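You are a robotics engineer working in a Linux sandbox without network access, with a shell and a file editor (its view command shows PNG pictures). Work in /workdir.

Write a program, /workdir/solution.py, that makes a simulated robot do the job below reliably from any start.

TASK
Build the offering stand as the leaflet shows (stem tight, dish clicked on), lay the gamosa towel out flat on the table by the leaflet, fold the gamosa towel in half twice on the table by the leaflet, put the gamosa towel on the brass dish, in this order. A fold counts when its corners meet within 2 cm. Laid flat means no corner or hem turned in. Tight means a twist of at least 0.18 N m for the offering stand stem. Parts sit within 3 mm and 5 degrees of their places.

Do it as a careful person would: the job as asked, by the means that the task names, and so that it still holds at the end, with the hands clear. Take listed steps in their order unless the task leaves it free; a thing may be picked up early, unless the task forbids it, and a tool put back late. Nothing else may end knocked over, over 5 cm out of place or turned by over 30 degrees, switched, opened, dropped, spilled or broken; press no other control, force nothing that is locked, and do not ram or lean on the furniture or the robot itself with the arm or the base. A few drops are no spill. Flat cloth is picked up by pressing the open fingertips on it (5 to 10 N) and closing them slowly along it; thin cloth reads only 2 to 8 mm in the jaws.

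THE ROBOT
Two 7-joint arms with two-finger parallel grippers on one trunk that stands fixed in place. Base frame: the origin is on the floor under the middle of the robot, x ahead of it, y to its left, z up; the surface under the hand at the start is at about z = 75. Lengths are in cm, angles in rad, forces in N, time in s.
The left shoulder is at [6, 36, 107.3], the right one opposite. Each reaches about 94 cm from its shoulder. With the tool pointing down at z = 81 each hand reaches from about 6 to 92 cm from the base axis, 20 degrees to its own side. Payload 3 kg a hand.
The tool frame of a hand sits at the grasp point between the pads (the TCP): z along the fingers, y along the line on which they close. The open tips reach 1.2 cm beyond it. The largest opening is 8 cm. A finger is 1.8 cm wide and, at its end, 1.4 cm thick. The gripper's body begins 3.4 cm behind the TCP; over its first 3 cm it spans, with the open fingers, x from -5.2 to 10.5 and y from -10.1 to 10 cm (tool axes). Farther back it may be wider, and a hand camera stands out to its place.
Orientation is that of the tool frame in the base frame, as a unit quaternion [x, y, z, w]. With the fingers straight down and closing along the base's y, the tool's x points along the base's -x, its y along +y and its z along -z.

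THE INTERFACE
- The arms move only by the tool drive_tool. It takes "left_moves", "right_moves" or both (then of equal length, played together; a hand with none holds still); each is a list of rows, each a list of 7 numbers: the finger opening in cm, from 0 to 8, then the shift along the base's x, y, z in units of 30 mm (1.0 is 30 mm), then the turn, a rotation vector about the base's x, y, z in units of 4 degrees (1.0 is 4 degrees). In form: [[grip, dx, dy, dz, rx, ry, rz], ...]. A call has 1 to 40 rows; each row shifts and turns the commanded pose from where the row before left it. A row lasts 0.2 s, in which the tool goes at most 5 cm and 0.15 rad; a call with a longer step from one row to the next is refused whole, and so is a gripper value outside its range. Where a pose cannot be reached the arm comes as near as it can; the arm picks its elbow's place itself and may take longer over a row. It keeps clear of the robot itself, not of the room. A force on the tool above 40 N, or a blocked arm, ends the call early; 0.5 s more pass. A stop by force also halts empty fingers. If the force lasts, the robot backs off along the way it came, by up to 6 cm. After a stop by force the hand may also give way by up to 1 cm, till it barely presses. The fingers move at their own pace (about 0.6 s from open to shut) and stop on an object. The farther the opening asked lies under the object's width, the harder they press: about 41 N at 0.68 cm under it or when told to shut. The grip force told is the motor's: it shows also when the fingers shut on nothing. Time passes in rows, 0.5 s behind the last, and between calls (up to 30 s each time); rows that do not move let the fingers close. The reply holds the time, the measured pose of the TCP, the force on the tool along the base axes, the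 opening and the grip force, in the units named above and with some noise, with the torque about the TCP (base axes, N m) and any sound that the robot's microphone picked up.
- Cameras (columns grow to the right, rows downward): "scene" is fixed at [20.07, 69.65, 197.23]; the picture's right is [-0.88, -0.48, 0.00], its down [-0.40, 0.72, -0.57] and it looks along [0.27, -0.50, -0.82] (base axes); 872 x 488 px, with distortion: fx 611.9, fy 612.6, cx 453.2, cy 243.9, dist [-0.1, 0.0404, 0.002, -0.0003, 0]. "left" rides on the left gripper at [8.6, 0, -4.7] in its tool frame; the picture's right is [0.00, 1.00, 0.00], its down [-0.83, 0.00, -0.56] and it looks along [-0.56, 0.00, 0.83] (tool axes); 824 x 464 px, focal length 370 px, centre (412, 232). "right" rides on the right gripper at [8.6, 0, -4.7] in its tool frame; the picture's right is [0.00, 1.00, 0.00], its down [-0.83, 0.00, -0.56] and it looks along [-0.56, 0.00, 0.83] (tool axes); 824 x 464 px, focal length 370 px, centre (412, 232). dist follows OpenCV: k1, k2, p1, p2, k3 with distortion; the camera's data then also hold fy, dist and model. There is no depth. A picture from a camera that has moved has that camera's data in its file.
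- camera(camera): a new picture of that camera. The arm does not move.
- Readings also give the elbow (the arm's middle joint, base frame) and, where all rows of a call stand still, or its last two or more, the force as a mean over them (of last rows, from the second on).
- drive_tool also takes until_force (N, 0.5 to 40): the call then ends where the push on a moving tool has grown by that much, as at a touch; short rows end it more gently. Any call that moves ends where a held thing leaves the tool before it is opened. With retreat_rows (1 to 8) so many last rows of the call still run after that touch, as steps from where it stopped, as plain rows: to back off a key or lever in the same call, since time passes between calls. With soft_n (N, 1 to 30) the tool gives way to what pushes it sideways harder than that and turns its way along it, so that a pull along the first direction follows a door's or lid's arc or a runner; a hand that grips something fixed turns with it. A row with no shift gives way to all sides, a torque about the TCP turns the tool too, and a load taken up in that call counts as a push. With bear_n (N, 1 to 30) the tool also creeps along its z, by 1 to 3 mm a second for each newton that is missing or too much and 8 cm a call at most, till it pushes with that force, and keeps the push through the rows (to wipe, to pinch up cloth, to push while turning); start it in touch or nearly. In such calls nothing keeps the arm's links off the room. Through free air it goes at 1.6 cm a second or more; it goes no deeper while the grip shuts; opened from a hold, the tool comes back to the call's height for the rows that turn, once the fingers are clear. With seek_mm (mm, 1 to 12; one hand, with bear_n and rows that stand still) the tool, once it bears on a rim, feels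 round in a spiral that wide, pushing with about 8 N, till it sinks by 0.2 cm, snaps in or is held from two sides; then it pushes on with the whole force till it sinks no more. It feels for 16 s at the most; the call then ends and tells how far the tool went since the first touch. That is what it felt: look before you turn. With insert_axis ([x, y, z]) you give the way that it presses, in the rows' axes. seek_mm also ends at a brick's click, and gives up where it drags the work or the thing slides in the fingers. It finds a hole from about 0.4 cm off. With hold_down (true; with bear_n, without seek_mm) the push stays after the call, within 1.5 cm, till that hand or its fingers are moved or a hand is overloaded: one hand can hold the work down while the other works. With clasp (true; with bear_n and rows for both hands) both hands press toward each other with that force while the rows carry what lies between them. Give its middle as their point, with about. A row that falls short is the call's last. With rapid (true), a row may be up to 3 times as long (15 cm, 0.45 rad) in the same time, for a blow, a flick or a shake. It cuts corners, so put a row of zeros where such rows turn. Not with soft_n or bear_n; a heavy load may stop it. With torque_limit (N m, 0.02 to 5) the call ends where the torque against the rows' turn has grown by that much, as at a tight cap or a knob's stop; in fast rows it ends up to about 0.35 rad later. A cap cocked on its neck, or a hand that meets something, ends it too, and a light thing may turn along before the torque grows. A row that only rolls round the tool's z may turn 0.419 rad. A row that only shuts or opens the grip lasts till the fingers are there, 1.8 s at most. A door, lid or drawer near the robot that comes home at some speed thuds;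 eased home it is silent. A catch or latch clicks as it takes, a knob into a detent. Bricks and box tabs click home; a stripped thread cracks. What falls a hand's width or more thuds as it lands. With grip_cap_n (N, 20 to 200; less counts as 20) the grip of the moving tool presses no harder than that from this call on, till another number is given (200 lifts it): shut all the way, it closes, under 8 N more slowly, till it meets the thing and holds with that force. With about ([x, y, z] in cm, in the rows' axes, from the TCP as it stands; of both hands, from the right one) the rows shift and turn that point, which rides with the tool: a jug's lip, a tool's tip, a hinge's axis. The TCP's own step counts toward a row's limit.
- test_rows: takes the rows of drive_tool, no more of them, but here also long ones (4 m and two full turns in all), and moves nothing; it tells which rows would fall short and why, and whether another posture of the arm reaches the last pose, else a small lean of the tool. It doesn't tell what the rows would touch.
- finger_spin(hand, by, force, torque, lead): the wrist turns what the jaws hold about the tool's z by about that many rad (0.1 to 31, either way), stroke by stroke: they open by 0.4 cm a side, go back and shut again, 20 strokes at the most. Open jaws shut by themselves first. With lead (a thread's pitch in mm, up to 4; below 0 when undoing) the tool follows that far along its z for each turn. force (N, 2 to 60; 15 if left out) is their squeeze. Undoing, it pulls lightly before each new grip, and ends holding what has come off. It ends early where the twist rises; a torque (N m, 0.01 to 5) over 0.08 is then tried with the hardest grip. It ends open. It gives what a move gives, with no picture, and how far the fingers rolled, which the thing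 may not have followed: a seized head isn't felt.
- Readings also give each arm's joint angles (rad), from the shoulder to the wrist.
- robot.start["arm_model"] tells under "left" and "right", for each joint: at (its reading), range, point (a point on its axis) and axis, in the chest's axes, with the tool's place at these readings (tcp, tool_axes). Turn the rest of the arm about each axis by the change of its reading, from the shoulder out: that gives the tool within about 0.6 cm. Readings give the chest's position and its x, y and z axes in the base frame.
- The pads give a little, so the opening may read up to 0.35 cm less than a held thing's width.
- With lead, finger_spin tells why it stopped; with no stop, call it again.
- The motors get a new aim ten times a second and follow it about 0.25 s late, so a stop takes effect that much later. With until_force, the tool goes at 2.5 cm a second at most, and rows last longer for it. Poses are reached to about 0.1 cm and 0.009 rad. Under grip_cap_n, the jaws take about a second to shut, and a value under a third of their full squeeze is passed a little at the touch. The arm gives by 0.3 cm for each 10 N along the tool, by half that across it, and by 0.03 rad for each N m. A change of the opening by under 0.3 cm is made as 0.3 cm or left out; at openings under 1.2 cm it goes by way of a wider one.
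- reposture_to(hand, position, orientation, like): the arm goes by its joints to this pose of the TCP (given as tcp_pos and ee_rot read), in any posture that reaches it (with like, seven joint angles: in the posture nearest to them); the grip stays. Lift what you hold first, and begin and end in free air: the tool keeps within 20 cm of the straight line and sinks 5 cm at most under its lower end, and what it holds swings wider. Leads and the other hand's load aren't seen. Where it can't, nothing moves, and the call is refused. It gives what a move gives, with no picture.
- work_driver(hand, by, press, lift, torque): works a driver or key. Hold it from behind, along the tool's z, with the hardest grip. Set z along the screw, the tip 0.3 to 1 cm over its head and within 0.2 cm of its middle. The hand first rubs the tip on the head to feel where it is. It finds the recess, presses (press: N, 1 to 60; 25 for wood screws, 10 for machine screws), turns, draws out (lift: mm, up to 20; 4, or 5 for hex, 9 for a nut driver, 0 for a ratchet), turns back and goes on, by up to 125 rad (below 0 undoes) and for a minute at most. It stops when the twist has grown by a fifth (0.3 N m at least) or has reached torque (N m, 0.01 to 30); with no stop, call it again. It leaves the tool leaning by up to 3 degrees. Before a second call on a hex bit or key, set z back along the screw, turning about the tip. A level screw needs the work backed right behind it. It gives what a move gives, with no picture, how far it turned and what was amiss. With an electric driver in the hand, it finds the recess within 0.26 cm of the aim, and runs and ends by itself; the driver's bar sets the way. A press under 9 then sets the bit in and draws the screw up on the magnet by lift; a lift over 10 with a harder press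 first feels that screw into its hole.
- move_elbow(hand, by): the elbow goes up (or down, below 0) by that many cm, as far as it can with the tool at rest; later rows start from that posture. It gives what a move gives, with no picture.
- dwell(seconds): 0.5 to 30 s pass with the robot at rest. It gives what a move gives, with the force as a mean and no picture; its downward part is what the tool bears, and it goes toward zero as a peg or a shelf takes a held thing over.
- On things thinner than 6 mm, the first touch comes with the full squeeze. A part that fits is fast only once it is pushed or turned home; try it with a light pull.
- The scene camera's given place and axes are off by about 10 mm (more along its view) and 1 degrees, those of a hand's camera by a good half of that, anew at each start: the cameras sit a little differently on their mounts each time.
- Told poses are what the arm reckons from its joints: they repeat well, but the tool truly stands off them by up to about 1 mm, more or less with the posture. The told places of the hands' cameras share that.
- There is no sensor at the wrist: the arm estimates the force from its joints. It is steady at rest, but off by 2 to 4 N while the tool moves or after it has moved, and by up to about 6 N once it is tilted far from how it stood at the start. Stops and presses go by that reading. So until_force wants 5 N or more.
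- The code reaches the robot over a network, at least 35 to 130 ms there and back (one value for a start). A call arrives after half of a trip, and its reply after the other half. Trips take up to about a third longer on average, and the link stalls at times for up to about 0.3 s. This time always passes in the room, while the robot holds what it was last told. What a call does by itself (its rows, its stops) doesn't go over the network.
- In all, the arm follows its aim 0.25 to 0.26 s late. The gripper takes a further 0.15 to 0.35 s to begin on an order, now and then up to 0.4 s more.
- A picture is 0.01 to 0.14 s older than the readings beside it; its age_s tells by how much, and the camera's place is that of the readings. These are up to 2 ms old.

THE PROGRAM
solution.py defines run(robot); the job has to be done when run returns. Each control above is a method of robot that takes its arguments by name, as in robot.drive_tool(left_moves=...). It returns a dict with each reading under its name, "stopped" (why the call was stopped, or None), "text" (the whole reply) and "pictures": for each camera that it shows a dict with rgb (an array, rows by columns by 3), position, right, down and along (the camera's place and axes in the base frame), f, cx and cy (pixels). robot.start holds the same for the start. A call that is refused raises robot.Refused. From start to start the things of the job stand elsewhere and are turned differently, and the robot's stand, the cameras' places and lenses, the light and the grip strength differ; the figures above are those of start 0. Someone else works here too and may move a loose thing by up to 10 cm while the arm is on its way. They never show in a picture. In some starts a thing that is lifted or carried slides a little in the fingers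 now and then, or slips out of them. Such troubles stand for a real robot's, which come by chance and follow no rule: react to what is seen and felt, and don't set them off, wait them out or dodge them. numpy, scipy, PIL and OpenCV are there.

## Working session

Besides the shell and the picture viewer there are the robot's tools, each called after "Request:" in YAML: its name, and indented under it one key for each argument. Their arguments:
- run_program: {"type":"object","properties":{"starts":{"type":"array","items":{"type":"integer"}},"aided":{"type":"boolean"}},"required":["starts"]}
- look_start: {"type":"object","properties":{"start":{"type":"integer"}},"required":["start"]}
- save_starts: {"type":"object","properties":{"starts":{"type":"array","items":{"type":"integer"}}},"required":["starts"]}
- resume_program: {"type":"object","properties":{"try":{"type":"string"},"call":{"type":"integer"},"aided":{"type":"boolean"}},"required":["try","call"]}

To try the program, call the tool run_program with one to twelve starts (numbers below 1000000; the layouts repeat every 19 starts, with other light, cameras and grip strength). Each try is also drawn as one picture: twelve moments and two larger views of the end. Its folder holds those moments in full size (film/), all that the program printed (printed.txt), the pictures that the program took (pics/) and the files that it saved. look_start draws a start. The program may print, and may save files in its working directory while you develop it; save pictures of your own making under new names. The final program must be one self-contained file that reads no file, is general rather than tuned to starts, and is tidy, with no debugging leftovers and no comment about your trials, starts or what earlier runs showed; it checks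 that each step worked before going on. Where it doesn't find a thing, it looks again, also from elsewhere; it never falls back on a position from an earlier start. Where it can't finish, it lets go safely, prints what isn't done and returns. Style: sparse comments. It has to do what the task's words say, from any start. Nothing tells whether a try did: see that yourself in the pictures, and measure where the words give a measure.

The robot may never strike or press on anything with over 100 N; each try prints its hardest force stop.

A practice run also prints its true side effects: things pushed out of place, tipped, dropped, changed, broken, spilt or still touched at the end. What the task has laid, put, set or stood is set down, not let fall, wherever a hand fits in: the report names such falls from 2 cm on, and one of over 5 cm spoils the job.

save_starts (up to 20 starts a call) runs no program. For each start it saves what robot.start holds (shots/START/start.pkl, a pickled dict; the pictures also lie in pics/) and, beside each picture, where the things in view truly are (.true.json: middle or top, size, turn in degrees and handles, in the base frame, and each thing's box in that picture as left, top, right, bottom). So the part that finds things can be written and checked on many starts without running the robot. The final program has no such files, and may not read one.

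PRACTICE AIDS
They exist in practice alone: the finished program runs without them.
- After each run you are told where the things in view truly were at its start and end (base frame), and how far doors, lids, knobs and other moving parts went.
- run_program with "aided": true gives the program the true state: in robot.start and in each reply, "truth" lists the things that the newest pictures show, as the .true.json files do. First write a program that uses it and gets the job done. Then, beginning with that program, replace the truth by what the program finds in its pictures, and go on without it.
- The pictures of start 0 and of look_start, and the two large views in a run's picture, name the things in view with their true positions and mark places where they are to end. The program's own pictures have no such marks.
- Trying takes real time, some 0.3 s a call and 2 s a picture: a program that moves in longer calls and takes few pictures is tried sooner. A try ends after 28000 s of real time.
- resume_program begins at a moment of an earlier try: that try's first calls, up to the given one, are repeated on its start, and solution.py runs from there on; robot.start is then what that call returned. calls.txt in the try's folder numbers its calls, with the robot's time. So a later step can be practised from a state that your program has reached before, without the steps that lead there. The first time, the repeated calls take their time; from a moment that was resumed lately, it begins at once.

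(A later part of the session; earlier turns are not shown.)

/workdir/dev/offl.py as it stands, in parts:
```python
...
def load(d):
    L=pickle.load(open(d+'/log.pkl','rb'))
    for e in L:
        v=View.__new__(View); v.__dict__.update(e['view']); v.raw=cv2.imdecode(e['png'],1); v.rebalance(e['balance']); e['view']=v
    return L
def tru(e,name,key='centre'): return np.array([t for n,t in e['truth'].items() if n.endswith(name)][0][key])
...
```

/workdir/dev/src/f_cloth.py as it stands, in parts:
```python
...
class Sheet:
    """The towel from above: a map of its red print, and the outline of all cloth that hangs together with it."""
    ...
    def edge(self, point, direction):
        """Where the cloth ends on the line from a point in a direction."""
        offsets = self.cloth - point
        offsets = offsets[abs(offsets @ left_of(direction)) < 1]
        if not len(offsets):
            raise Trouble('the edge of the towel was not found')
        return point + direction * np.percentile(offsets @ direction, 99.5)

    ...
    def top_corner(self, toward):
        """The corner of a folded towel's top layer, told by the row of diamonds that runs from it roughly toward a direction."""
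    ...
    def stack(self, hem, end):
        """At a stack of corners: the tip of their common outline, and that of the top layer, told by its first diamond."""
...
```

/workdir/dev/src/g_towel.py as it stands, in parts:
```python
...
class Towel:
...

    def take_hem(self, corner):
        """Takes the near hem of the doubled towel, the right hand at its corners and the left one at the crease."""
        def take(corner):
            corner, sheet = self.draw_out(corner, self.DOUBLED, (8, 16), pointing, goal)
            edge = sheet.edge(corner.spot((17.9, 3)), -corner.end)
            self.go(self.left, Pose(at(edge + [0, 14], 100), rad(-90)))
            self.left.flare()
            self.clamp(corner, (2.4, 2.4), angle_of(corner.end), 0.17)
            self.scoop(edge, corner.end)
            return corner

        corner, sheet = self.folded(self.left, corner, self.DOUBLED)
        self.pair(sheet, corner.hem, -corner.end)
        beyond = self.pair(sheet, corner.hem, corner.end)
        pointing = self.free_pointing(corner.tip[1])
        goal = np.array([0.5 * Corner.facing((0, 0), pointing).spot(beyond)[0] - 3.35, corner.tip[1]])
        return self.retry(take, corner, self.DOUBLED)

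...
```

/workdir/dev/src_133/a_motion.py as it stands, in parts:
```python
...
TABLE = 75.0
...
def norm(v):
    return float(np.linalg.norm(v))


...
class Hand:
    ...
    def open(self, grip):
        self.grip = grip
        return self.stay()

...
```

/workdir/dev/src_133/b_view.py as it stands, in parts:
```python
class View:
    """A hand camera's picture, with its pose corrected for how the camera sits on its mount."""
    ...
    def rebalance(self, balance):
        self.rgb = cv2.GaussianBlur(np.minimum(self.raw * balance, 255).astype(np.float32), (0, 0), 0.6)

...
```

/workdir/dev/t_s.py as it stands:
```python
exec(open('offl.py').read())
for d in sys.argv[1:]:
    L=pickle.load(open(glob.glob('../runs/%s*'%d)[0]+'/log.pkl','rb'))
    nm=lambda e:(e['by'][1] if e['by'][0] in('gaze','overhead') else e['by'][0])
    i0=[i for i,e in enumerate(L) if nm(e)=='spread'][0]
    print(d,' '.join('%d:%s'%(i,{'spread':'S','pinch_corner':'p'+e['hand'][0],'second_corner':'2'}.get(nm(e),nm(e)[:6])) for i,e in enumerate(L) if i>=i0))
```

```bash
cd /workdir/dev; cat src/f_cloth.py; cat ../runs/136_start232/printed.txt | tail -40; python3 t_s.py 136_start232 | tail -30
```

```text
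def red(colours):
    """How red each place of a map is against the reddest near it; wood, white and glare give none."""
    excess = np.maximum(colours[..., 0] - colours[..., 1] - 2 * np.maximum(colours[..., 1] - colours[..., 2], 0), 0)
    return ramp(excess / np.maximum(cv2.dilate(excess, disc(1)), 0.3 * colours[..., 0] + 10), 0.25, 0.65)


def white(colours):
    green, blue, _ = chroma(colours)
    return ramp(green, -0.06, -0.02) * ramp(blue, -0.2, -0.12)


def disc(width):
    return cv2.getStructuringElement(cv2.MORPH_ELLIPSE, (2 * round(width / 2 / Sheet.STEP) + 1,) * 2)


class Corner:
    """A corner of the towel: its tip, and the directions of the red long hem and of the white end from there."""
    DIAMOND = np.array([4.3, 4.1])
    PRINT = [(grid(low, high, 0.2).reshape(-1, 2), is_red) for low, high, is_red in (
        ((0.3, 0.3), (1.7, 1.1), True), ((2.0, 0.3), (4.0, 1.1), True), ((1.6, 1.8), (1.6, 3.6), True),
        ((-0.9, 0.2), (-0.3, 1.4), False), ((0.2, -0.9), (3.6, -0.3), False), ((0.3, 1.9), (0.9, 3.5), False),
        ((2.3, 1.9), (3.1, 2.9), False))]

    def __init__(self, tip, hem, end, score=1.0, curled=False):
        self.tip, self.hem, self.end, self.score, self.curled = tip, hem, end, score, curled
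        self.inward = unit(hem + end)
        self.side = 1 if end @ left_of(hem) > 0 else -1

    @classmethod
    def facing(cls, tip, angle):
        """A corner of the folded towel, with its end running at an angle and its hem to the left of that."""
        return cls(np.array(tip, float), left_of(heading(angle)), heading(angle))

    def spot(self, insets):
        return self.tip + np.asarray(insets) @ [self.hem, self.end]

    def middle(self, size):
        return self.spot(size / 2)


class Sheet:
    """The towel from above: a map of its red print, and the outline of all cloth that hangs together with it."""
    STEP = 0.125

    def __init__(self, view, low=(-2, -14), high=(LEAFLET - 0.5, HALF_WIDTH + 2), z=TABLE + 0.1):
        self.points = grid(low, high, self.STEP)
        colours, self.seen = view.sample(at(self.points, z))
        self.red = (red(colours) * self.seen).astype(np.float32)
        pale = white(colours) * self.seen
        pale *= (self.points[..., 0] > 0.8) | (colours[..., 1] > 0.8 * np.percentile(colours[..., 1] * pale, 98))
        cloth = (cv2.GaussianBlur(pale.astype(np.float32), (0, 0), 1) > 0.5) | (self.red > 0.5)
        cloth = cv2.morphologyEx(cv2.morphologyEx(cloth.astype(np.uint8), cv2.MORPH_CLOSE, disc(0.8)), cv2.MORPH_OPEN, disc(0.5))
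        _, labels = cv2.connectedComponents(cloth)
        amounts = np.bincount(labels.ravel(), (self.red * cloth).ravel()) * self.STEP ** 2
        self.mask = binary_fill_holes((labels == amounts.argmax()) & (amounts.max() > 2))
        dot, gap, frame = (self.filtered([(np.vstack([radius * around(24) for radius in radii]), True)])
                           for radii in ((0.1, 0.25), (0.7,), (1.15, 1.25)))
        self.diamonds = np.minimum(dot, frame) - gap

    @property
    def cloth(self):
        if not self.mask.any():
            raise Trouble('the towel was not found')
        return self.points[self.mask]

    def filtered(self, pattern):
        half = round(4.5 / self.STEP)
        kernel = np.zeros((2 * half + 1,) * 2, np.float32)
        for spots, is_red in pattern:
            np.add.at(kernel, tuple(np.round(spots / self.STEP).astype(int).T + half), (1 if is_red else -1) / len(spots))
        return cv2.filter2D(self.red, -1, kernel, borderType=cv2.BORDER_CONSTANT)

    def amount(self, layer, points):
        index = ((points - self.points[0, 0]) / self.STEP)[..., ::-1].astype(np.float32)
        return cv2.remap(layer.astype(np.float32), index.reshape(-1, index.shape[-2], 2), None, cv2.INTER_LINEAR).reshape(index.shape[:-1])

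    def refine_corner(self, tip, angle, turn):
        best = None
        for reach, twist in ((0.3, 8), (0.1, 3)):
            options = grid((-2,) * 4, (2,) * 4, 1).reshape(-1, 4) * [reach / 2, reach / 2, rad(twist) / 2, rad(twist)]
            options += [*tip, angle, angle + turn * math.pi / 2] if best is None else best
            axes = heading(options[:, 2:])
            scores = np.prod([abs(self.amount(self.red, options[:, None, :2] + spots @ axes).mean(1) - (not is_red))
                              for spots, is_red in Corner.PRINT], 0) - 0.1 * abs((axes[:, 0] * axes[:, 1]).sum(1))
            best = options[scores.argmax()]
        axes = heading(best[2:])
        diamond = self.amount(self.diamonds, best[:2] + grid((3.6, 3.3), (5.2, 5.1), 0.1).reshape(-1, 2) @ axes).max()
        return Corner(best[:2], *axes, float(scores.max() * (0.5 + 0.5 * ramp(diamond, 0.2, 0.5))))

    def corners(self, least=0.6):
        """The corners that the print shows, the clearest first."""
        shapes = list(itertools.product(np.radians(np.arange(0, 360, 10)), (1, -1)))
        scores = np.array([self.filtered([(spots @ [heading(angle), turn * left_of(heading(angle))], is_red) for spots, is_red in Corner.PRINT])
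                           for angle, turn in shapes])
        best, which = scores.max(0), scores.argmax(0)
        peaks = np.argwhere((best == cv2.dilate(best, disc(1))) & (best > 1.7) & (cv2.erode(self.seen.astype(np.uint8), disc(3), borderValue=0) > 0))
        found = [self.refine_corner(self.points[i, j], *shapes[which[i, j]]) for i, j in peaks]
        found = sorted((corner for corner in found if corner.score > least), key=lambda corner: -corner.score)
        return [corner for i, corner in enumerate(found) if all(norm(corner.tip - other.tip) > 2 for other in found[:i])]

    def diamond_places(self):
        marks = cv2.GaussianBlur(self.diamonds, (0, 0), 1)
        return self.points[(marks == cv2.dilate(marks, disc(3))) & (marks > 0.25)]

    def curled_corners(self, goal, side):
        """Corners whose tips may stand up, told by a diamond beside a hem that runs roughly toward a goal."""
        found = []
        for diamond, extra in itertools.product(self.diamond_places(), np.radians(np.arange(-40, 41, 3))):
            hem = heading(angle_of(goal - diamond) + extra)
            axes = np.array([hem, side * left_of(hem)])
            tip = diamond - Corner.DIAMOND @ axes
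            band, beside = (self.amount(self.red, tip + grid((4, low), (10, low + 0.6), 0.2) @ axes).mean() for low in (0.4, -1.1))
            found.append(Corner(tip, *axes, band - beside, curled=True))
        return sorted((corner for corner in found if corner.score > 0.85), key=lambda corner: -corner.score)

    def hem_corners(self, ahead):
        """The corners of the long hem from which the towel runs ahead, told by their diamonds whatever the tips do."""
        pairs = [(a, b) for a, b in itertools.permutations(self.diamond_places(), 2) if a[1] - b[1] > 27 and norm(a - b) < 35]
        if not pairs:
            return []
        a, b = min(pairs, key=lambda pair: sum(pair) @ ahead)
        end = left_of(unit(b - a)) * np.sign(left_of(b - a) @ ahead)
        return [Corner(diamond - Corner.DIAMOND @ [hem, end], hem, end, curled=True) for diamond, hem in ((a, unit(b - a)), (b, unit(a - b)))
                if norm(self.edge(diamond, -end) - diamond) < 6]

    def again(self, corner):
        """A known corner as this picture shows it; it has no score if it does not show."""
        axes = np.array([corner.hem, corner.end])
        seen = self.corners(0.6 if corner.curled else 0.25) + self.curled_corners(corner.tip + 40 * corner.hem, corner.side)
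        for other in seen + [Corner(diamond - Corner.DIAMOND @ axes, *axes, curled=True) for diamond in self.diamond_places()]:
            if other.side == corner.side and norm(other.tip - corner.tip) < 3.5:
                return other
        return Corner(corner.tip, *axes, score=0.0)

    def edge(self, point, direction):
        """Where the cloth ends on the line from a point in a direction."""
        offsets = self.cloth - point
        offsets = offsets[abs(offsets @ left_of(direction)) < 1]
        if not len(offsets):
            raise Trouble('the edge of the towel was not found')
        return point + direction * np.percentile(offsets @ direction, 99.5)

    def bluntness(self, corner):
        """How far the outline at a corner stays behind the point where its two edges would meet."""
        axes = np.array([corner.hem, corner.end])
        offsets = (self.cloth - corner.tip) @ np.linalg.inv(axes)
        offsets = offsets[(offsets < 5.5).all(1)]
        edges = [offsets[offsets[:, 1 - i] > 2.5, i] for i in (0, 1)]
        if not all(map(len, edges)):
            return math.inf
        return (np.sort(offsets.sum(1))[:2].mean() - sum(np.percentile(edge, 1) for edge in edges)) / math.sqrt(2)

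    def hem_tip(self, merit, sharpness=0.0):
        """The point of the red hems that has the most merit, taken as a corner however it is creased."""
        hems = self.points[cv2.morphologyEx((self.mask & (self.red > 0.5)).astype(np.uint8), cv2.MORPH_OPEN, disc(0.75)) > 0]
        if not len(hems):
            return []
        tip = hems[merit(hems).argmax()]
        near = self.mask & (np.linalg.norm(self.points - tip, axis=2) < 5)
        offsets = self.points[near] - tip
        inward = offsets.mean(0)
        side = 1 if offsets @ left_of(inward) @ self.red[near] < 0 else -1
        return [Corner(tip, *heading(angle_of(inward) + side * np.radians([-45, 45])), score=0.0)] * (norm(inward) >= sharpness)

    def outer_tip(self):
        return self.hem_tip(lambda hems: np.linalg.norm(hems - self.cloth.mean(0), axis=1) - 0.25 * hems[:, 1])

    def side_tip(self, held):
        """The tip that sticks out toward the robot from a towel that trails from a held corner, a hem's length from that."""
        def reach(points):
            return np.linalg.norm(at(points, TABLE) - held, axis=-1)

        trail = unit(held[:2] - self.cloth.mean(0))
        tips = self.hem_tip(lambda hems: hems @ (left_of(trail) - 0.6 * trail) - 99 * (abs(reach(hems) - 31) > 8), 2.3)
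        return [tip for tip in tips if 26 < reach(tip.tip) < 33.5]

    def hem_middle(self, tips, inward):
        """The middle of a long hem, halfway between the inner red bands."""
        bands = []
        for tip, other in (tips, tips[::-1]):
            line = tip + 2.8 * inward + np.outer(np.arange(5.9, 8.5, 0.05), unit(other - tip))
            weights = self.amount(self.red, line)
            if not 0.12 < weights.mean() < 0.5:
                raise Trouble('a band of the print is not where it should be')
            bands.append(weights @ line / weights.sum())
        return self.edge(np.mean(bands, 0), -inward)

    def tip(self, direction):
        """The outermost point of the cloth in a direction."""
        return self.cloth[np.argsort(self.cloth @ direction)[-3:]].mean(0)

    def top_corner(self, toward):
        """The corner of a folded towel's top layer, told by the row of diamonds that runs from it roughly toward a direction."""
        pairs = [(a, b) for a, b in itertools.permutations(self.diamond_places(), 2) if abs(norm(b - a) - 4.5) < 0.7 and (b - a) @ toward > 0]
        if not pairs:
            raise Trouble('the top layer does not lie flat')
        first, second = min(pairs, key=lambda pair: pair[0] @ toward)
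        end = unit(sum(b - a for a, b in pairs if unit(b - a) @ unit(second - first) > 0.95))
        return Corner.facing(first - Corner.DIAMOND @ [left_of(end), end], angle_of(end))

    def stack(self, hem, end):
        """At a stack of corners: the tip of their common outline, and that of the top layer, told by its first diamond."""
        axes = np.array([hem, end])
        hems = self.points[self.mask & (self.red > 0.5)] @ axes.T
        if not len(hems):
            raise Trouble('the hems of the towel were not found')
        outer = np.percentile(hems[(hems < hems[hems.sum(1).argmin()] + 2.5).all(1)], 3, axis=0) @ axes
        spots = grid((3, 2.3), (7.5, 6.5), 0.1).reshape(-1, 2)
        marks = self.amount(self.diamonds, outer + spots @ axes)
        if marks.max() < 0.3:
            raise Trouble('the top corner does not lie flat')
        return outer, outer + np.maximum(spots[marks.argmax()] - Corner.DIAMOND, 0) @ axes
~l ~r STATE 196 {'dish': [21.82, -29.99]} real 367 cpu 10 drive_ 142/311s camera 36/31s repost 2/6s test_r 16/5s robot 301 ~r <17.4,12.0R0.8> ot18,12R <17.6,12.3R0.5 8.9,17.3L0.4> p0.27 <19.0,3.9R1.0> p0.23 TO <25.9,4.0R1.0 29.1,12.3L0.9 14.0,14.2L0.8> curl13.8,14.1:1.0 <14.1,14.2L0.8 15.1,22.5R0.3> curl13.7,14.2:1.0 p0.00 <13.9,14.2L0.9 15.2,22.2R0.3> curl13.9,14.2:1.0 p0.27 span34.4/0.27/0.30 ~r 
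 W275 45 lay 29.2,-3.9,75.1 31.0,37.6,75.1 4.8,38.6,76.0 3.0,-2.1,75.1 0.99 76.0  <4.3,38.9R1.0 29.1,-4.3R1.0 3.0,-2.5L0.9 31.0,37.6L0.9> b0.11 b-0.01 b0.35 b0.35 ~l p0.27/0.27 ~r 
 W303 47 fold_across 28.8,4.8,75.1 27.3,5.2,75.3 1.1,8.7,75.1 2.5,6.2,75.1 0.52 77.2  PAIRS 1.6 2.9 tc2.7,6.1@87:1.0 out28.8,4.6 top28.8,4.6 chk0.9 out1.4,6.3 top2.7,6.2 chk1.3 tc-2.5,6.3@60:1.0 
 W314 47 draw_out 20.2,-6.6,75.1 19.1,-5.5,75.3 -2.7,9.2,74.5 -2.6,6.4,74.8 0.53 77.2  PAIRS 1.6 2.8 c0.27 
  !call 329 the arm met something [('l', [8.7, 20.6, 76.5], 1.18)] []
l0.49 A[ 1.2 -2.6] D[-1.  -3.2] out4.9,1.2 top5.9,2.0 ~r ~l tc5.8,1.9@85:1.0 chk1.2 
 W353 49 packet 5.2,1.2,75.1 6.3,1.8,75.3 3.9,4.3,75.3 5.8,1.7,75.4 0.27 77.2  SPREAD 3.5/3.5 tc-3.7,5.8@30:1.0 
 W362 50 draw_out -4.0,6.1,73.4 -3.0,5.5,74.2 -2.5,8.9,75.0 -3.6,5.9,74.7 0.28 77.2  SPREAD 3.4/3.6 ~l c0.42 tc20.4,-40.8@116:1.0 out19.3,-41.9 top20.4,-40.7 chk1.6 
 W376 51 offer 19.7,-41.9,91.7 20.2,-40.8,92.0 17.3,-39.8,92.7 20.5,-40.9,92.5 0.26 94.5  SPREAD 3.4/3.4 ~l ~r 
END real 1038 cpu 15 drive_ 277/921s camera 57/51s repost 11/26s test_r 29/7s dwell 4/10s move_e 4/4s robot 669
136_start232 36:S 37:pl 38:2 39:2 40:pr 41:pr 42:S 43:fold_a 44:folded 45:folded 46:fold_a 47:folded 48:folded 49:folded
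```

```bash
cd /workdir/dev; cat t_z.py; ST=.06 timeout 100 python3 t_z.py 2 -3,-8,36,42,75.1 136/232:42,44; ls ../runs/136_start232/pics | head -80
```

```text
exec(open('offl.py').read())
# t_z.py cols box RUN:idx,idx ...   (box = x0,y0,x1,y1,z)
ims=[]; st=float(os.environ.get('ST',.08)); x0,y0,x1,y1,z=map(float,sys.argv[2].split(','))
for a in sys.argv[3:]:
    r,ii=a.split(':'); L=load(glob.glob('../runs/%s*'%r.replace('/','_start'))[0])
    for i in ii.split(','):
        e=L[int(i)]
        P=grid((x0,y0),(x1,y1),st); c,ok=e['view'].sample(at(P,z),464); im=u8(255*(c/255)**1.5).copy()
        if 'gamosa towel' in e['truth'] and 'own_corners' in e['truth']['gamosa towel']:
          for n,p in zip('CBAD',tru(e,'towel','own_corners')):
            q=tuple(int(v) for v in ((p[:2]-(x0,y0))/st)[::-1]); cv2.circle(im,q,2,(0,0,255),-1); cv2.putText(im,n,q,0,.5,(0,200,255),1)
        cv2.putText(im,'%s:%s'%(r,i),(3,14),0,.5,(255,255,0),1); ims.append(im)
mont(ims,int(sys.argv[1]))
000_left.json
000_left.png
000_right.json
000_right.png
000_scene.json
000_scene.png
002_left.json
002_left.png
003_right.json
003_right.png
005_left.json
005_left.png
006_right.json
006_right.png
009_left.json
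009_left.png
010_right.json
010_right.png
012_left.json
012_left.png
013_right.json
013_right.png
015_left.json
015_left.png
017_right.json
017_right.png
022_right.json
022_right.png
025_right.json
025_right.png
029_right.json
029_right.png
040_right.json
040_right.png
049_right.json
049_right.png
053_right.json
053_right.png
057_right.json
057_right.png
066_right.json
066_right.png
079_right.json
079_right.png
102_right.json
102_right.png
106_right.json
106_right.png
115_right.json
115_right.png
121_right.json
121_right.png
132_right.json
132_right.png
143_right.json
143_right.png
154_right.json
154_right.png
163_right.json
163_right.png
173_right.json
173_right.png
182_right.json
182_right.png
195_right.json
195_right.png
199_right.json
199_right.png
202_right.json
202_right.png
210_right.json
210_right.png
213_right.json
213_right.png
220_right.json
220_right.png
229_right.json
229_right.png
233_left.json
233_left.png
```

View /workdir/tmp/a.png

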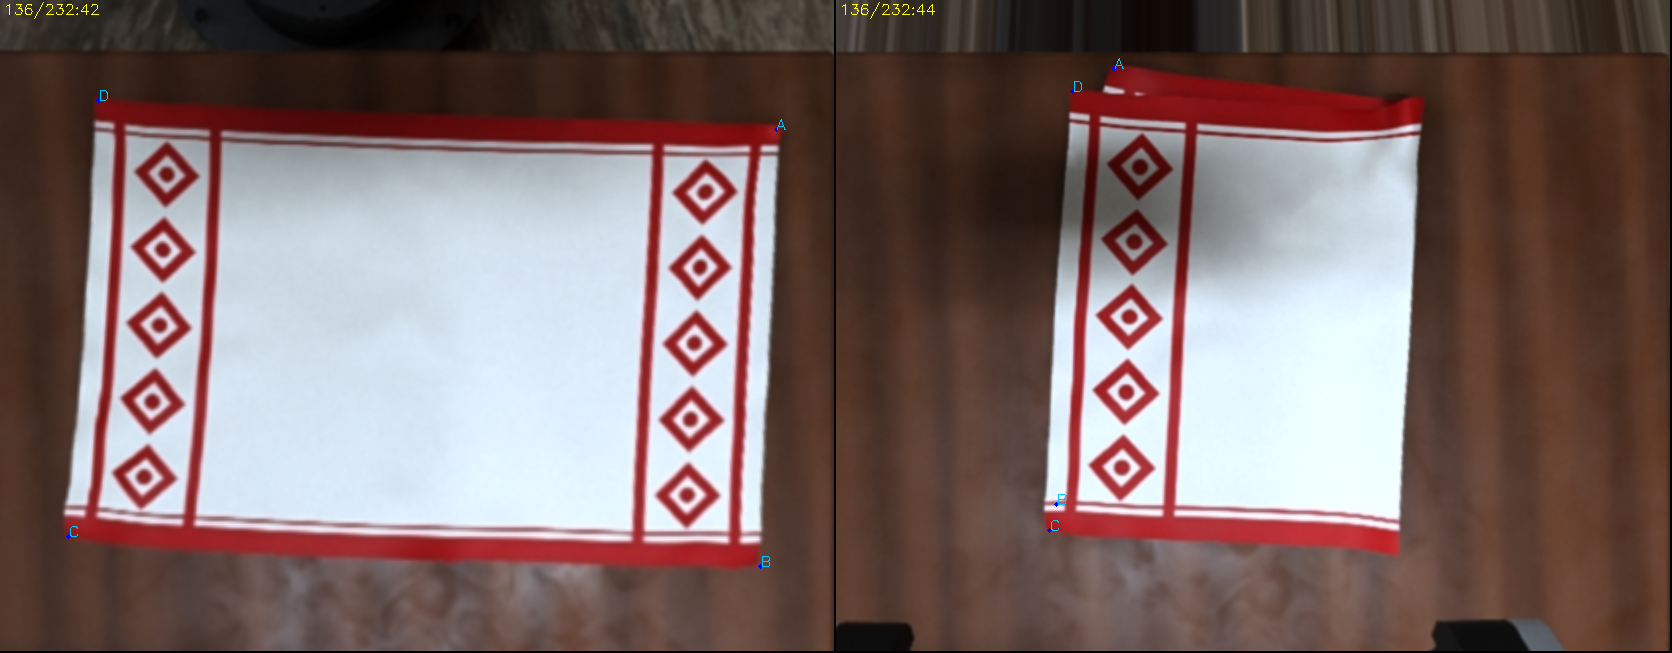

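```bash
cd /workdir/dev; grep -n "Starting over" -B6 -A4 ../runs/136_start237/printed.txt | cut -c1-700 | head -40; echo ======; cut -c1-600 ../runs/136_start239/printed.txt | tail -32 | head -24; cat offl.py; cat t_s.py
```

```text
13-
14-  !call 433 a pose was out of reach [('l', [8.3, 21.8, 86.8], 7.06), ('r', [3.0, 3.4, 91.4], 1.99)] ["left hand out of reach, approached as far as the arm can: row 1 (row 1: the arm would meet the robot's body; short by 3.3 cm and 0.0 rad)"]
15-
16-  !call 438 a pose was out of reach [('l', [8.3, 21.8, 87.1], 7.06), ('r', [3.0, 3.3, 91.5], 1.99)] ["left hand out of reach, approached as far as the arm can: row 1 (row 1: the arm would meet the robot's body; short by 3.0 cm and 0.0 rad)"]
17-
18-  !call 443 a pose was out of reach [('l', [8.3, 21.8, 87.3], 7.06), ('r', [2.9, 3.4, 91.5], 1.99)] ["left hand out of reach, approached as far as the arm can: row 1 (row 1: the arm would meet the robot's body; short by 2.8 cm and 0.0 rad)"]
19:Starting over with the towel: a pose was out of reach.
20-
21-  !call 444 a pose was out of reach [('l', [8.3, 21.8, 87.3], 6.04)] ["left hand out of reach, approached as far as the arm can: row 1 (row 1: the arm would meet the robot's body; short by 1.4 cm and 0.0 rad)"]
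22-
23-  !call 449 a pose was out of reach [('l', [8.3, 21.9, 87.3], 6.04)] ["left hand out of reach, approached as far as the arm can: row 1 (row 1: the arm would meet the robot's body; short by 1.4 cm and 0.0 rad)"]
======
~l ~r STATE 183 {'dish': [25.39, -29.06]} real 328 cpu 10 drive_ 129/274s camera 36/32s repost 2/4s test_r 16/5s robot 293 ~r <> <18.4,12.3R0.5> ot19,12R <18.2,12.9R0.4 9.6,17.8L0.4> p0.29 <8.2,4.0R0.9 14.1,10.9L0.8> p0.32 TO <5.3,15.4L0.9> curl5.4,15.4:1.0 <5.5,15.4L0.9 5.8,23.8R0.3> curl5.5,15.2:1.0 p0.00 <4.6,16.0L0.9 5.1,24.0R0.3> curl4.9,15.8:1.0 p0.29 span35.1/0.32/0.32 ~l ~r 
  !call 261 a pose was out of reach [('l', [15.5, 30.5, 84.7], 4.38), ('r', [12.5, 0.3, 82.1], 4.41)] ['left hand out of reach, approached as far as the arm can: row 16 (row 16: joint 5 at its end (1 is at the shoulder); short by 2.6 cm and 0.017 rad)']

  !call 266 a pose was out of reach [('l', [15.5, 30.6, 84.3], 4.38), ('r', [12.5, 0.4, 80.4], 4.41)] ['left hand out of reach, approached as far as the arm can: row 1 (row 1: joint 5 at its end (1 is at the shoulder); short by 2.7 cm and 0.0 rad)']

  !call 271 a pose was out of reach [('l', [15.5, 30.5, 84.0], 4.38), ('r', [12.5, 0.4, 80.3], 4.41)] ['left hand out of reach, approached as far as the arm can: row 1 (row 1: joint 5 at its end (1 is at the shoulder); short by 2.4 cm and 0.017 rad)']

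  !call 276 a pose was out of reach [('l', [15.5, 30.6, 83.8], 4.38), ('r', [12.5, 0.4, 80.3], 4.41)] ['left hand out of reach, approached as far as the arm can: row 1 (row 1: joint 5 at its end (1 is at the shoulder); short by 2.2 cm and 0.017 rad)']
Could not lay the towel flat: a pose was out of reach.
~l ~r <16.7,-8.0R0.9 16.9,33.3L0.8> ot16,-8R <16.7,33.2L0.9 17.9,24.7R0.3> curl16.8,33.1:1.0 p0.00 <17.0,33.2L1.0 17.5,25.2R0.3> curl16.9,33.3:1.0 p0.20 SCAT SHUF <5.8,-3.9L0.9> ot6,-4L <5.7,-3.7L0.9 -0.5,4.2R0.4> curl5.4,-3.6:1.0 p0.26 SCAT SHUF <> <> ~l Could not lay the towel flat: the towel was not found within reach.
~l ~r <> <> ~l Could not lay the towel flat: the towel was not found within reach.
~l ~r <> <> ~l Could not lay the towel flat: the towel was not found within reach.
~l ~r <> <> ~l Could not lay the towel flat: the towel was not found within reach.
~l ~r <> <> ~l Could not lay the towel flat: the towel was not found within reach.
~l ~r <> <> ~l Could not lay the towel flat: the towel was not found within reach.
~l ~r <> <> ~l Could not lay the towel flat: the towel was not found within reach.
~l ~r <> <> ~l Could not lay the towel flat: the towel was not found within reach.
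~l ~r <> <> ~l Could not lay the towel flat: the towel was not found within reach.
~l ~r <> <> ~l Could not lay the towel flat: the towel was not found within reach.
~l ~r <> <> ~l Could not lay the towel flat: the towel was not found within reach.
~l ~r <> <> ~l Could not lay the towel flat: the towel was not found within reach.
~l ~r <> <> ~l Could not lay the towel flat: the towel was not found within reach.
~l ~r <> <> ~l Could not lay the towel flat: the towel was not found within reach.
~l ~r <> <> ~l Could not lay the towel flat: the towel was not found within reach.
import pickle,sys,time,glob,json,os
SRC='/workdir/dev/src/'
exec(''.join(open(f).read() for f in sorted(glob.glob(SRC+'[a-p]_*.py'))))
np.set_printoptions(precision=2,suppress=True,linewidth=200)
class Fake:
    start={}
def fake_rig(): return Rig(Fake())
def put(rig,h,pos,rot): rig.state={**rig.state,h+'_tcp_pos':pos,h+'_ee_rot':Rotation.from_matrix(rot).as_quat()}
def mont(ims,cols,out='/workdir/tmp/a.png'):
    H=max(i.shape[0] for i in ims); W=max(i.shape[1] for i in ims); L=[]
    for i in ims:
        b=np.zeros((H+2,W+2,3),np.uint8); b[:i.shape[0],:i.shape[1]]=i if i.ndim==3 else i[...,None]; L.append(b)
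    while len(L)%cols: L.append(L[0]*0)
    cv2.imwrite(out,np.vstack([np.hstack(L[i:i+cols]) for i in range(0,len(L),cols)])[...,::-1])
def load(d):
    L=pickle.load(open(d+'/log.pkl','rb'))
    for e in L:
        v=View.__new__(View); v.__dict__.update(e['view']); v.raw=cv2.imdecode(e['png'],1); v.rebalance(e['balance']); e['view']=v
    return L
def tru(e,name,key='centre'): return np.array([t for n,t in e['truth'].items() if n.endswith(name)][0][key])
def u8(a): return np.clip(a,0,255).astype(np.uint8)
def draw(s,views,z=75.1,corners=None,extra=()):
    c,ok=views[0].sample(at(s.points,z)); a=u8(c*(.5+.5*ok[...,None])).copy()
    cs,_=cv2.findContours(s.mask.astype(np.uint8),cv2.RETR_LIST,cv2.CHAIN_APPROX_NONE); cv2.drawContours(a,cs,-1,(0,200,0),1)
    P=lambda p: tuple(int(round(x)) for x in ((p[:2]-s.points[0,0])/s.STEP)[::-1])
    for k in (s.corners(.2) if corners is None else corners):
        cv2.line(a,P(k.tip),P(k.tip+4*k.hem),(0,0,255),1); cv2.line(a,P(k.tip),P(k.tip+3*k.end),(0,255,255),1)
        cv2.putText(a,'%.2f%s'%(k.score,'?RL'[k.side]),P(k.tip-2*k.inward),0,.45,(255,255,0),1)
    for p in extra: cv2.circle(a,P(p),2,(255,0,255),-1)
    return a
def oldview(f):
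    j=json.load(open(f.replace('.png','.json'))); j['rgb']=cv2.imread(f)[...,::-1]; rig=fake_rig(); rig.adopt_frame(np.array([42.5,0]),0)
    rig.left.balance=np.array([1,1,1.06]); return View(j,rig.left)
exec(open('offl.py').read())
for d in sys.argv[1:]:
    L=pickle.load(open(glob.glob('../runs/%s*'%d)[0]+'/log.pkl','rb'))
    nm=lambda e:(e['by'][1] if e['by'][0] in('gaze','overhead') else e['by'][0])
    i0=[i for i,e in enumerate(L) if nm(e)=='spread'][0]
    print(d,' '.join('%d:%s'%(i,{'spread':'S','pinch_corner':'p'+e['hand'][0],'second_corner':'2'}.get(nm(e),nm(e)[:6])) for i,e in enumerate(L) if i>=i0))
```

```bash
cd /workdir/dev; sed -n 258,284p src/g_towel.py; cat x_dry.py x_dry1.py
```

```text
    def take_anywhere(self, hand, sheet, level, usable):
        """Pinches the towel as far out as is usable."""
        spots = sheet.points[cv2.erode(sheet.mask.astype(np.uint8), disc(5)) > 0][::30]
        poses = [Pose(at(spot, level + 8), hand.easy_yaw(spot) + rad(45) * hand.side) for spot in spots]
        poses = sorted(filter(usable, poses), key=lambda pose: -norm(pose.pos[:2] - sheet.cloth.mean(0)))
        for pose in poses[:40:10]:
            self.go(hand, *hand.way_to(pose, level + 14))
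            if self.pinch({hand: pose}):
                return True
        return False

    def fetch(self):
        """Brings the towel back from the dish or from the right side of the table."""
        hand = self.right
        self.left.park()
        view = gaze(hand, self.dish + [-6, 8], 50)
        if not (self.take_anywhere(hand, Sheet(view, self.dish - 17, self.dish + 17, DISH_FLOOR + 0.4), DISH_FLOOR,
                                   lambda pose: norm(pose.pos[:2] - self.dish) < 9.5)
                or self.take_anywhere(hand, Sheet(view, (-2, -HALF_WIDTH), (LEAFLET, 20)), TABLE, lambda pose: self.fits(hand, pose))):
            raise Trouble('the towel was not found within reach')
        self.go(hand, hand.pose.level(hand.pos[2] + 22), Pose((15, 8, 112), 0), step=2)
        self.drop_off(hand)
        hand.park()

    def shuffle(self, sheet, corners, attempt):
        """Draws the towel out anew, so that other corners may show."""
import re, inspect
np.set_printoptions(precision=1, suppress=True)
def P(v): return '(%s)' % ','.join('%.0f' % x for x in v)
def run(robot):
    rig = Rig(robot); survey(rig); L, R = rig.hands
    t = Towel(rig, np.array([22.5, -27.5])); print(rig.origin[:2].round(), end=' '); rig.dish = None
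    R.park(); p = L.reaching(Pose((14, 26, 84), L.easy_yaw(np.array([14, 26])))); L.move(p.level(95)); t.pinch({L: p})
    with suppress(Trouble): t.go(L, p.level(105), Pose((14, 52, 108), p.yaw), Pose((14, 54, 85), p.yaw))
    L.open(8); L.park()
    R.grip = 0; p = R.reaching(Pose((22, -10, 76), R.easy_yaw(np.array([22, -10]))))
    R.move(p.level(95), p.level(81)); R.touch(-6 * UP); 
    with suppress(Trouble): R.move(R.pose.moved([-6, -19.5, 0]), step=1.5, bear_n=10)
    R.park()
    el = lambda: ' '.join(h.name[0] + P(rig.local(h.reading('elbow'))) for h in rig.hands)
    def by(): return '/'.join([f.function for f in inspect.stack()[2:10] if f.function not in ('move', 'go', 'together', 'drive', '<listcomp>', 'mv', 'run', '<lambda>', 'test', 'DRY')][:2])
    _drive = Rig.drive; _move = Rig.move
    def drive(self, rows, **o):
        o.pop('bear_n', None)
        try: return _drive(self, rows, **o)
        except Trouble as e:
            print('\n !', by(), [h.name[0] + P(h.pos) for h in rows], re.findall(r'(left|right)[^\n]*\(row \d+: (?:the arm would )?([^\n]*?) cm', self.state['text']) or e, el(), end=' ')
            if isinstance(e, Short): raise
            return {'stopped': 'x'}
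    def mv(self, ways, step=4, turn=0.14, retries=2, **o):
        self.dish = t.dish
        worst = min(self.headroom(pose, h.grip) for h, path in self.paths(ways, 2, .1).items() for pose in path)
        self.dish = None
        if worst < 1.5: print('\n dish %.1f' % worst, by(), end=' ')
        try: return _move(self, ways, max(step, 3), max(turn, .12), retries, **o)
        except Short:
            print('FAILED', end=' '); return {'stopped': 'x'}
    Rig.drive = drive; Rig.move = mv
    def touch(h, shift, **k):
        if shift[2] < -2: h.move(h.pose.level(TABLE + TIP + .5))
    Hand.touch = touch; Hand.look = lambda h: None; Hand.gap = property(lambda h: 0.37)
    Towel.check = lambda *a: None; Towel.pair = lambda *a: np.zeros(2); Towel.tauten = lambda *a: 37
    _call = Rig.call; Rig.call = lambda s, c, **k: None if c == 'dwell' else _call(s, c, **k)
    class Fake:
        cloth = grid((13, 3), (19, 35), .25).reshape(-1, 2); mask = None
        def __init__(s, *a): pass
        def again(s, c): return c
        def amount(s, *a): return np.ones(1)
        def hem_middle(s, tips, inward): return np.mean(tips, 0)
        def edge(s, p, d): return p + 3 * d + 1.2 * left_of(d)
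        def stack(s, *a): return np.array([4.2, .5]), np.array([4.5, 1.])
    globals()['Sheet'] = Fake
    C = lambda x, y, a, s=-1: Corner(np.array([x, y]), heading(rad(a)), heading(rad(a + 90 * s)))
    def folded(self, hand, corner, size, level=TABLE):
        gaze(hand, corner.middle(size) - [2, 3], level - TABLE + 17 + 0.7 * size[1]); return corner, Fake()
    Towel.folded = folded
    _fp = Towel.free_pointing
    def fp(*a):
        r = _fp(*a); print('fp%.0f' % math.degrees(r), end=' '); return r
    Towel.free_pointing = fp
    _sl = Towel.sling; Towel.sling = lambda s, st, span, **o: _sl(s, st, span - .8, **o)
    def test(name, f):
        try: f()
        except Trouble as e: print('\n', name, 'trouble', e, end=' ')
    mx, my = t.middle; tips = [t.middle + v for v in ((-13.1, 20.6), (-13.1, -20.6), (13.1, -20.6), (13.1, 20.6))]
    DRY(locals())
def DRY(v):
    globals().update({k: x for k, x in v.items() if k not in ('P',)})
    test('first', lambda: (t.pinch_corner(L, C(22, 30, 200, 1)), t.trail(0, (21, 103), (41.5, 95)), gaze(R, np.array([16, 13]), 34, rad(70)), t.turn_out(Fake()),
                           t.pinch_corner(R, C(14, 8, 90)), t.lay(True)))
    test('smooth', lambda: (gaze(L, t.middle - [1, 0], 48), t.unbend(C(*tips[2], 90, 1)), t.unbend(C(*tips[1], 90, -1)), t.smooth(tips), gaze(L, t.middle - [1, 0], 48)))
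    test('all', lambda: t.offer(t.fold_along(t.fold_across(Fake(), tips))))
```

```bash
cd /workdir/dev; cat > t_pair.py <<'EOF'
exec(open('offl.py').read())
def tips(self, hem, end):
    axes = np.array([hem, end])
    hems = self.points[self.mask & (self.red > 0.5)] @ axes.T
    outer = np.percentile(hems[(hems < hems[hems.sum(1).argmin()] + 3.5).all(1)], 2, axis=0)
    near = hems[(hems < outer + 5).all(1)]
    return [np.percentile(near[near[:, i] < outer[i] + 0.5], 3, axis=0) @ axes for i in (0, 1)]
t0=time.time()
for d in sorted(glob.glob('../runs/13[236]_*')):
    if time.time()-t0>230: break
    try: L=pickle.load(open(d+'/log.pkl','rb'))
    except Exception: continue
    nm=lambda e:(e['by'][1] if e['by'][0] in('gaze','overhead') else e['by'][0])
    for i,e in enumerate(L):
        if nm(e)=='folded' and 'take_hem' in e['by'][:3] and nm(L[i-1]).startswith('fold_ac'):
            v=View.__new__(View); v.__dict__.update(e['view']); v.raw=cv2.imdecode(e['png'],1); v.rebalance(e['balance'])
            T=tru(e,'towel','own_corners')[:,:2]; T=T[np.argsort(T[:,0])]
            m=T.mean(0)+[0,10]
            s=Sheet(v,m-19,m+19,TABLE+.3)
            try:
                c=s.top_corner(np.array([1.,0])); out=[]
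                for end,tt in ((-c.end,T[2:]),(c.end,T[:2])):
                    outer,top=s.stack(c.hem,end)
                    hidden = 2 * max((s.edge(top + 3 * end, c.hem) - outer) @ c.hem - 20.5, 0) * ((top - outer) @ c.hem < 0.5)
                    ab=tips(s,c.hem,end)
                    out.append('true %.1f old %.1f new %.1f'%(norm(tt[0]-tt[1]),norm(top-outer-hidden*c.hem),max(norm(top-p) for p in ab)))
                print(d[8:],i,' | '.join(out))
            except Trouble as x: print(d[8:],i,x,norm(T[0]-T[1]).__round__(1),norm(T[2]-T[3]).__round__(1))
EOF
timeout 280 python3 t_pair.py
```

```text
132_start179 43 true 2.3 old 0.8 new 0.2 | true 3.6 old 1.0 new 3.4
132_start179 58 true 1.9 old 0.8 new 0.3 | true 2.7 old 1.6 new 2.5
132_start191 46 true 1.5 old 1.0 new 0.2 | true 1.8 old 1.2 new 1.8
132_start192 50 true 2.1 old 0.9 new 0.2 | true 3.0 old 1.4 new 3.0
132_start194 61 true 1.2 old 0.5 new 0.2 | true 1.5 old 1.5 new 1.6
132_start195 50 true 1.0 old 0.3 new 0.2 | true 1.1 old 1.3 new 1.4
132_start198 43 true 1.6 old 0.6 new 0.2 | true 1.6 old 0.9 new 1.4
132_start203 51 true 0.6 old 0.5 new 0.3 | true 0.8 old 0.8 new 1.0
132_start206 57 true 0.8 old 0.9 new 0.2 | true 0.5 old 0.7 new 0.8
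133_start210 51 true 1.2 old 0.7 new 0.2 | true 1.3 old 1.2 new 1.4
133_start211 45 true 0.9 old 0.0 new 0.1 | true 1.1 old 1.2 new 1.0
133_start213 44 true 1.0 old 0.7 new 0.2 | true 1.7 old 0.8 new 0.8
133_start216 52 true 1.1 old 1.2 new 0.2 | true 1.1 old 1.0 new 1.1
133_start217 45 true 1.1 old 0.9 new 0.1 | true 1.2 old 1.2 new 1.2
133_start218 52 true 0.7 old 0.8 new 0.4 | true 1.0 old 1.1 new 1.0
133_start222 42 true 1.0 old 0.9 new 0.3 | true 0.9 old 1.0 new 0.9
133_start224 43 true 1.1 old 0.0 new 0.4 | true 1.2 old 1.0 new 1.2
133_start226 44 true 1.2 old 0.7 new 0.2 | true 0.9 old 1.0 new 0.9
136_start228 44 true 1.0 old 0.6 new 0.4 | true 1.4 old 1.1 new 1.5
136_start229 44 true 1.3 old 0.7 new 0.3 | true 1.2 old 1.1 new 1.2
136_start231 48 true 1.1 old 0.9 new 0.3 | true 1.5 old 1.1 new 1.3
136_start232 44 true 1.6 old 0.8 new 0.2 | true 2.9 old 1.3 new 2.9
136_start233 52 true 0.9 old 0.7 new 0.2 | true 1.0 old 0.8 new 0.9
136_start234 51 true 0.8 old 0.6 new 0.3 | true 1.3 old 1.3 new 1.3
136_start237 60 true 1.1 old 0.7 new 0.2 | true 1.5 old 1.2 new 1.4
136_start238 53 true 1.2 old 0.6 new 0.2 | true 0.8 old 1.1 new 1.2
136_start240 63 true 1.0 old 0.6 new 0.4 | true 1.2 old 1.1 new 1.2
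136_start244 43 true 1.3 old 0.0 new 0.2 | true 1.3 old 1.2 new 1.3
136_start246 51 true 0.6 old 0.9 new 0.6 | true 0.8 old 0.8 new 0.8
```

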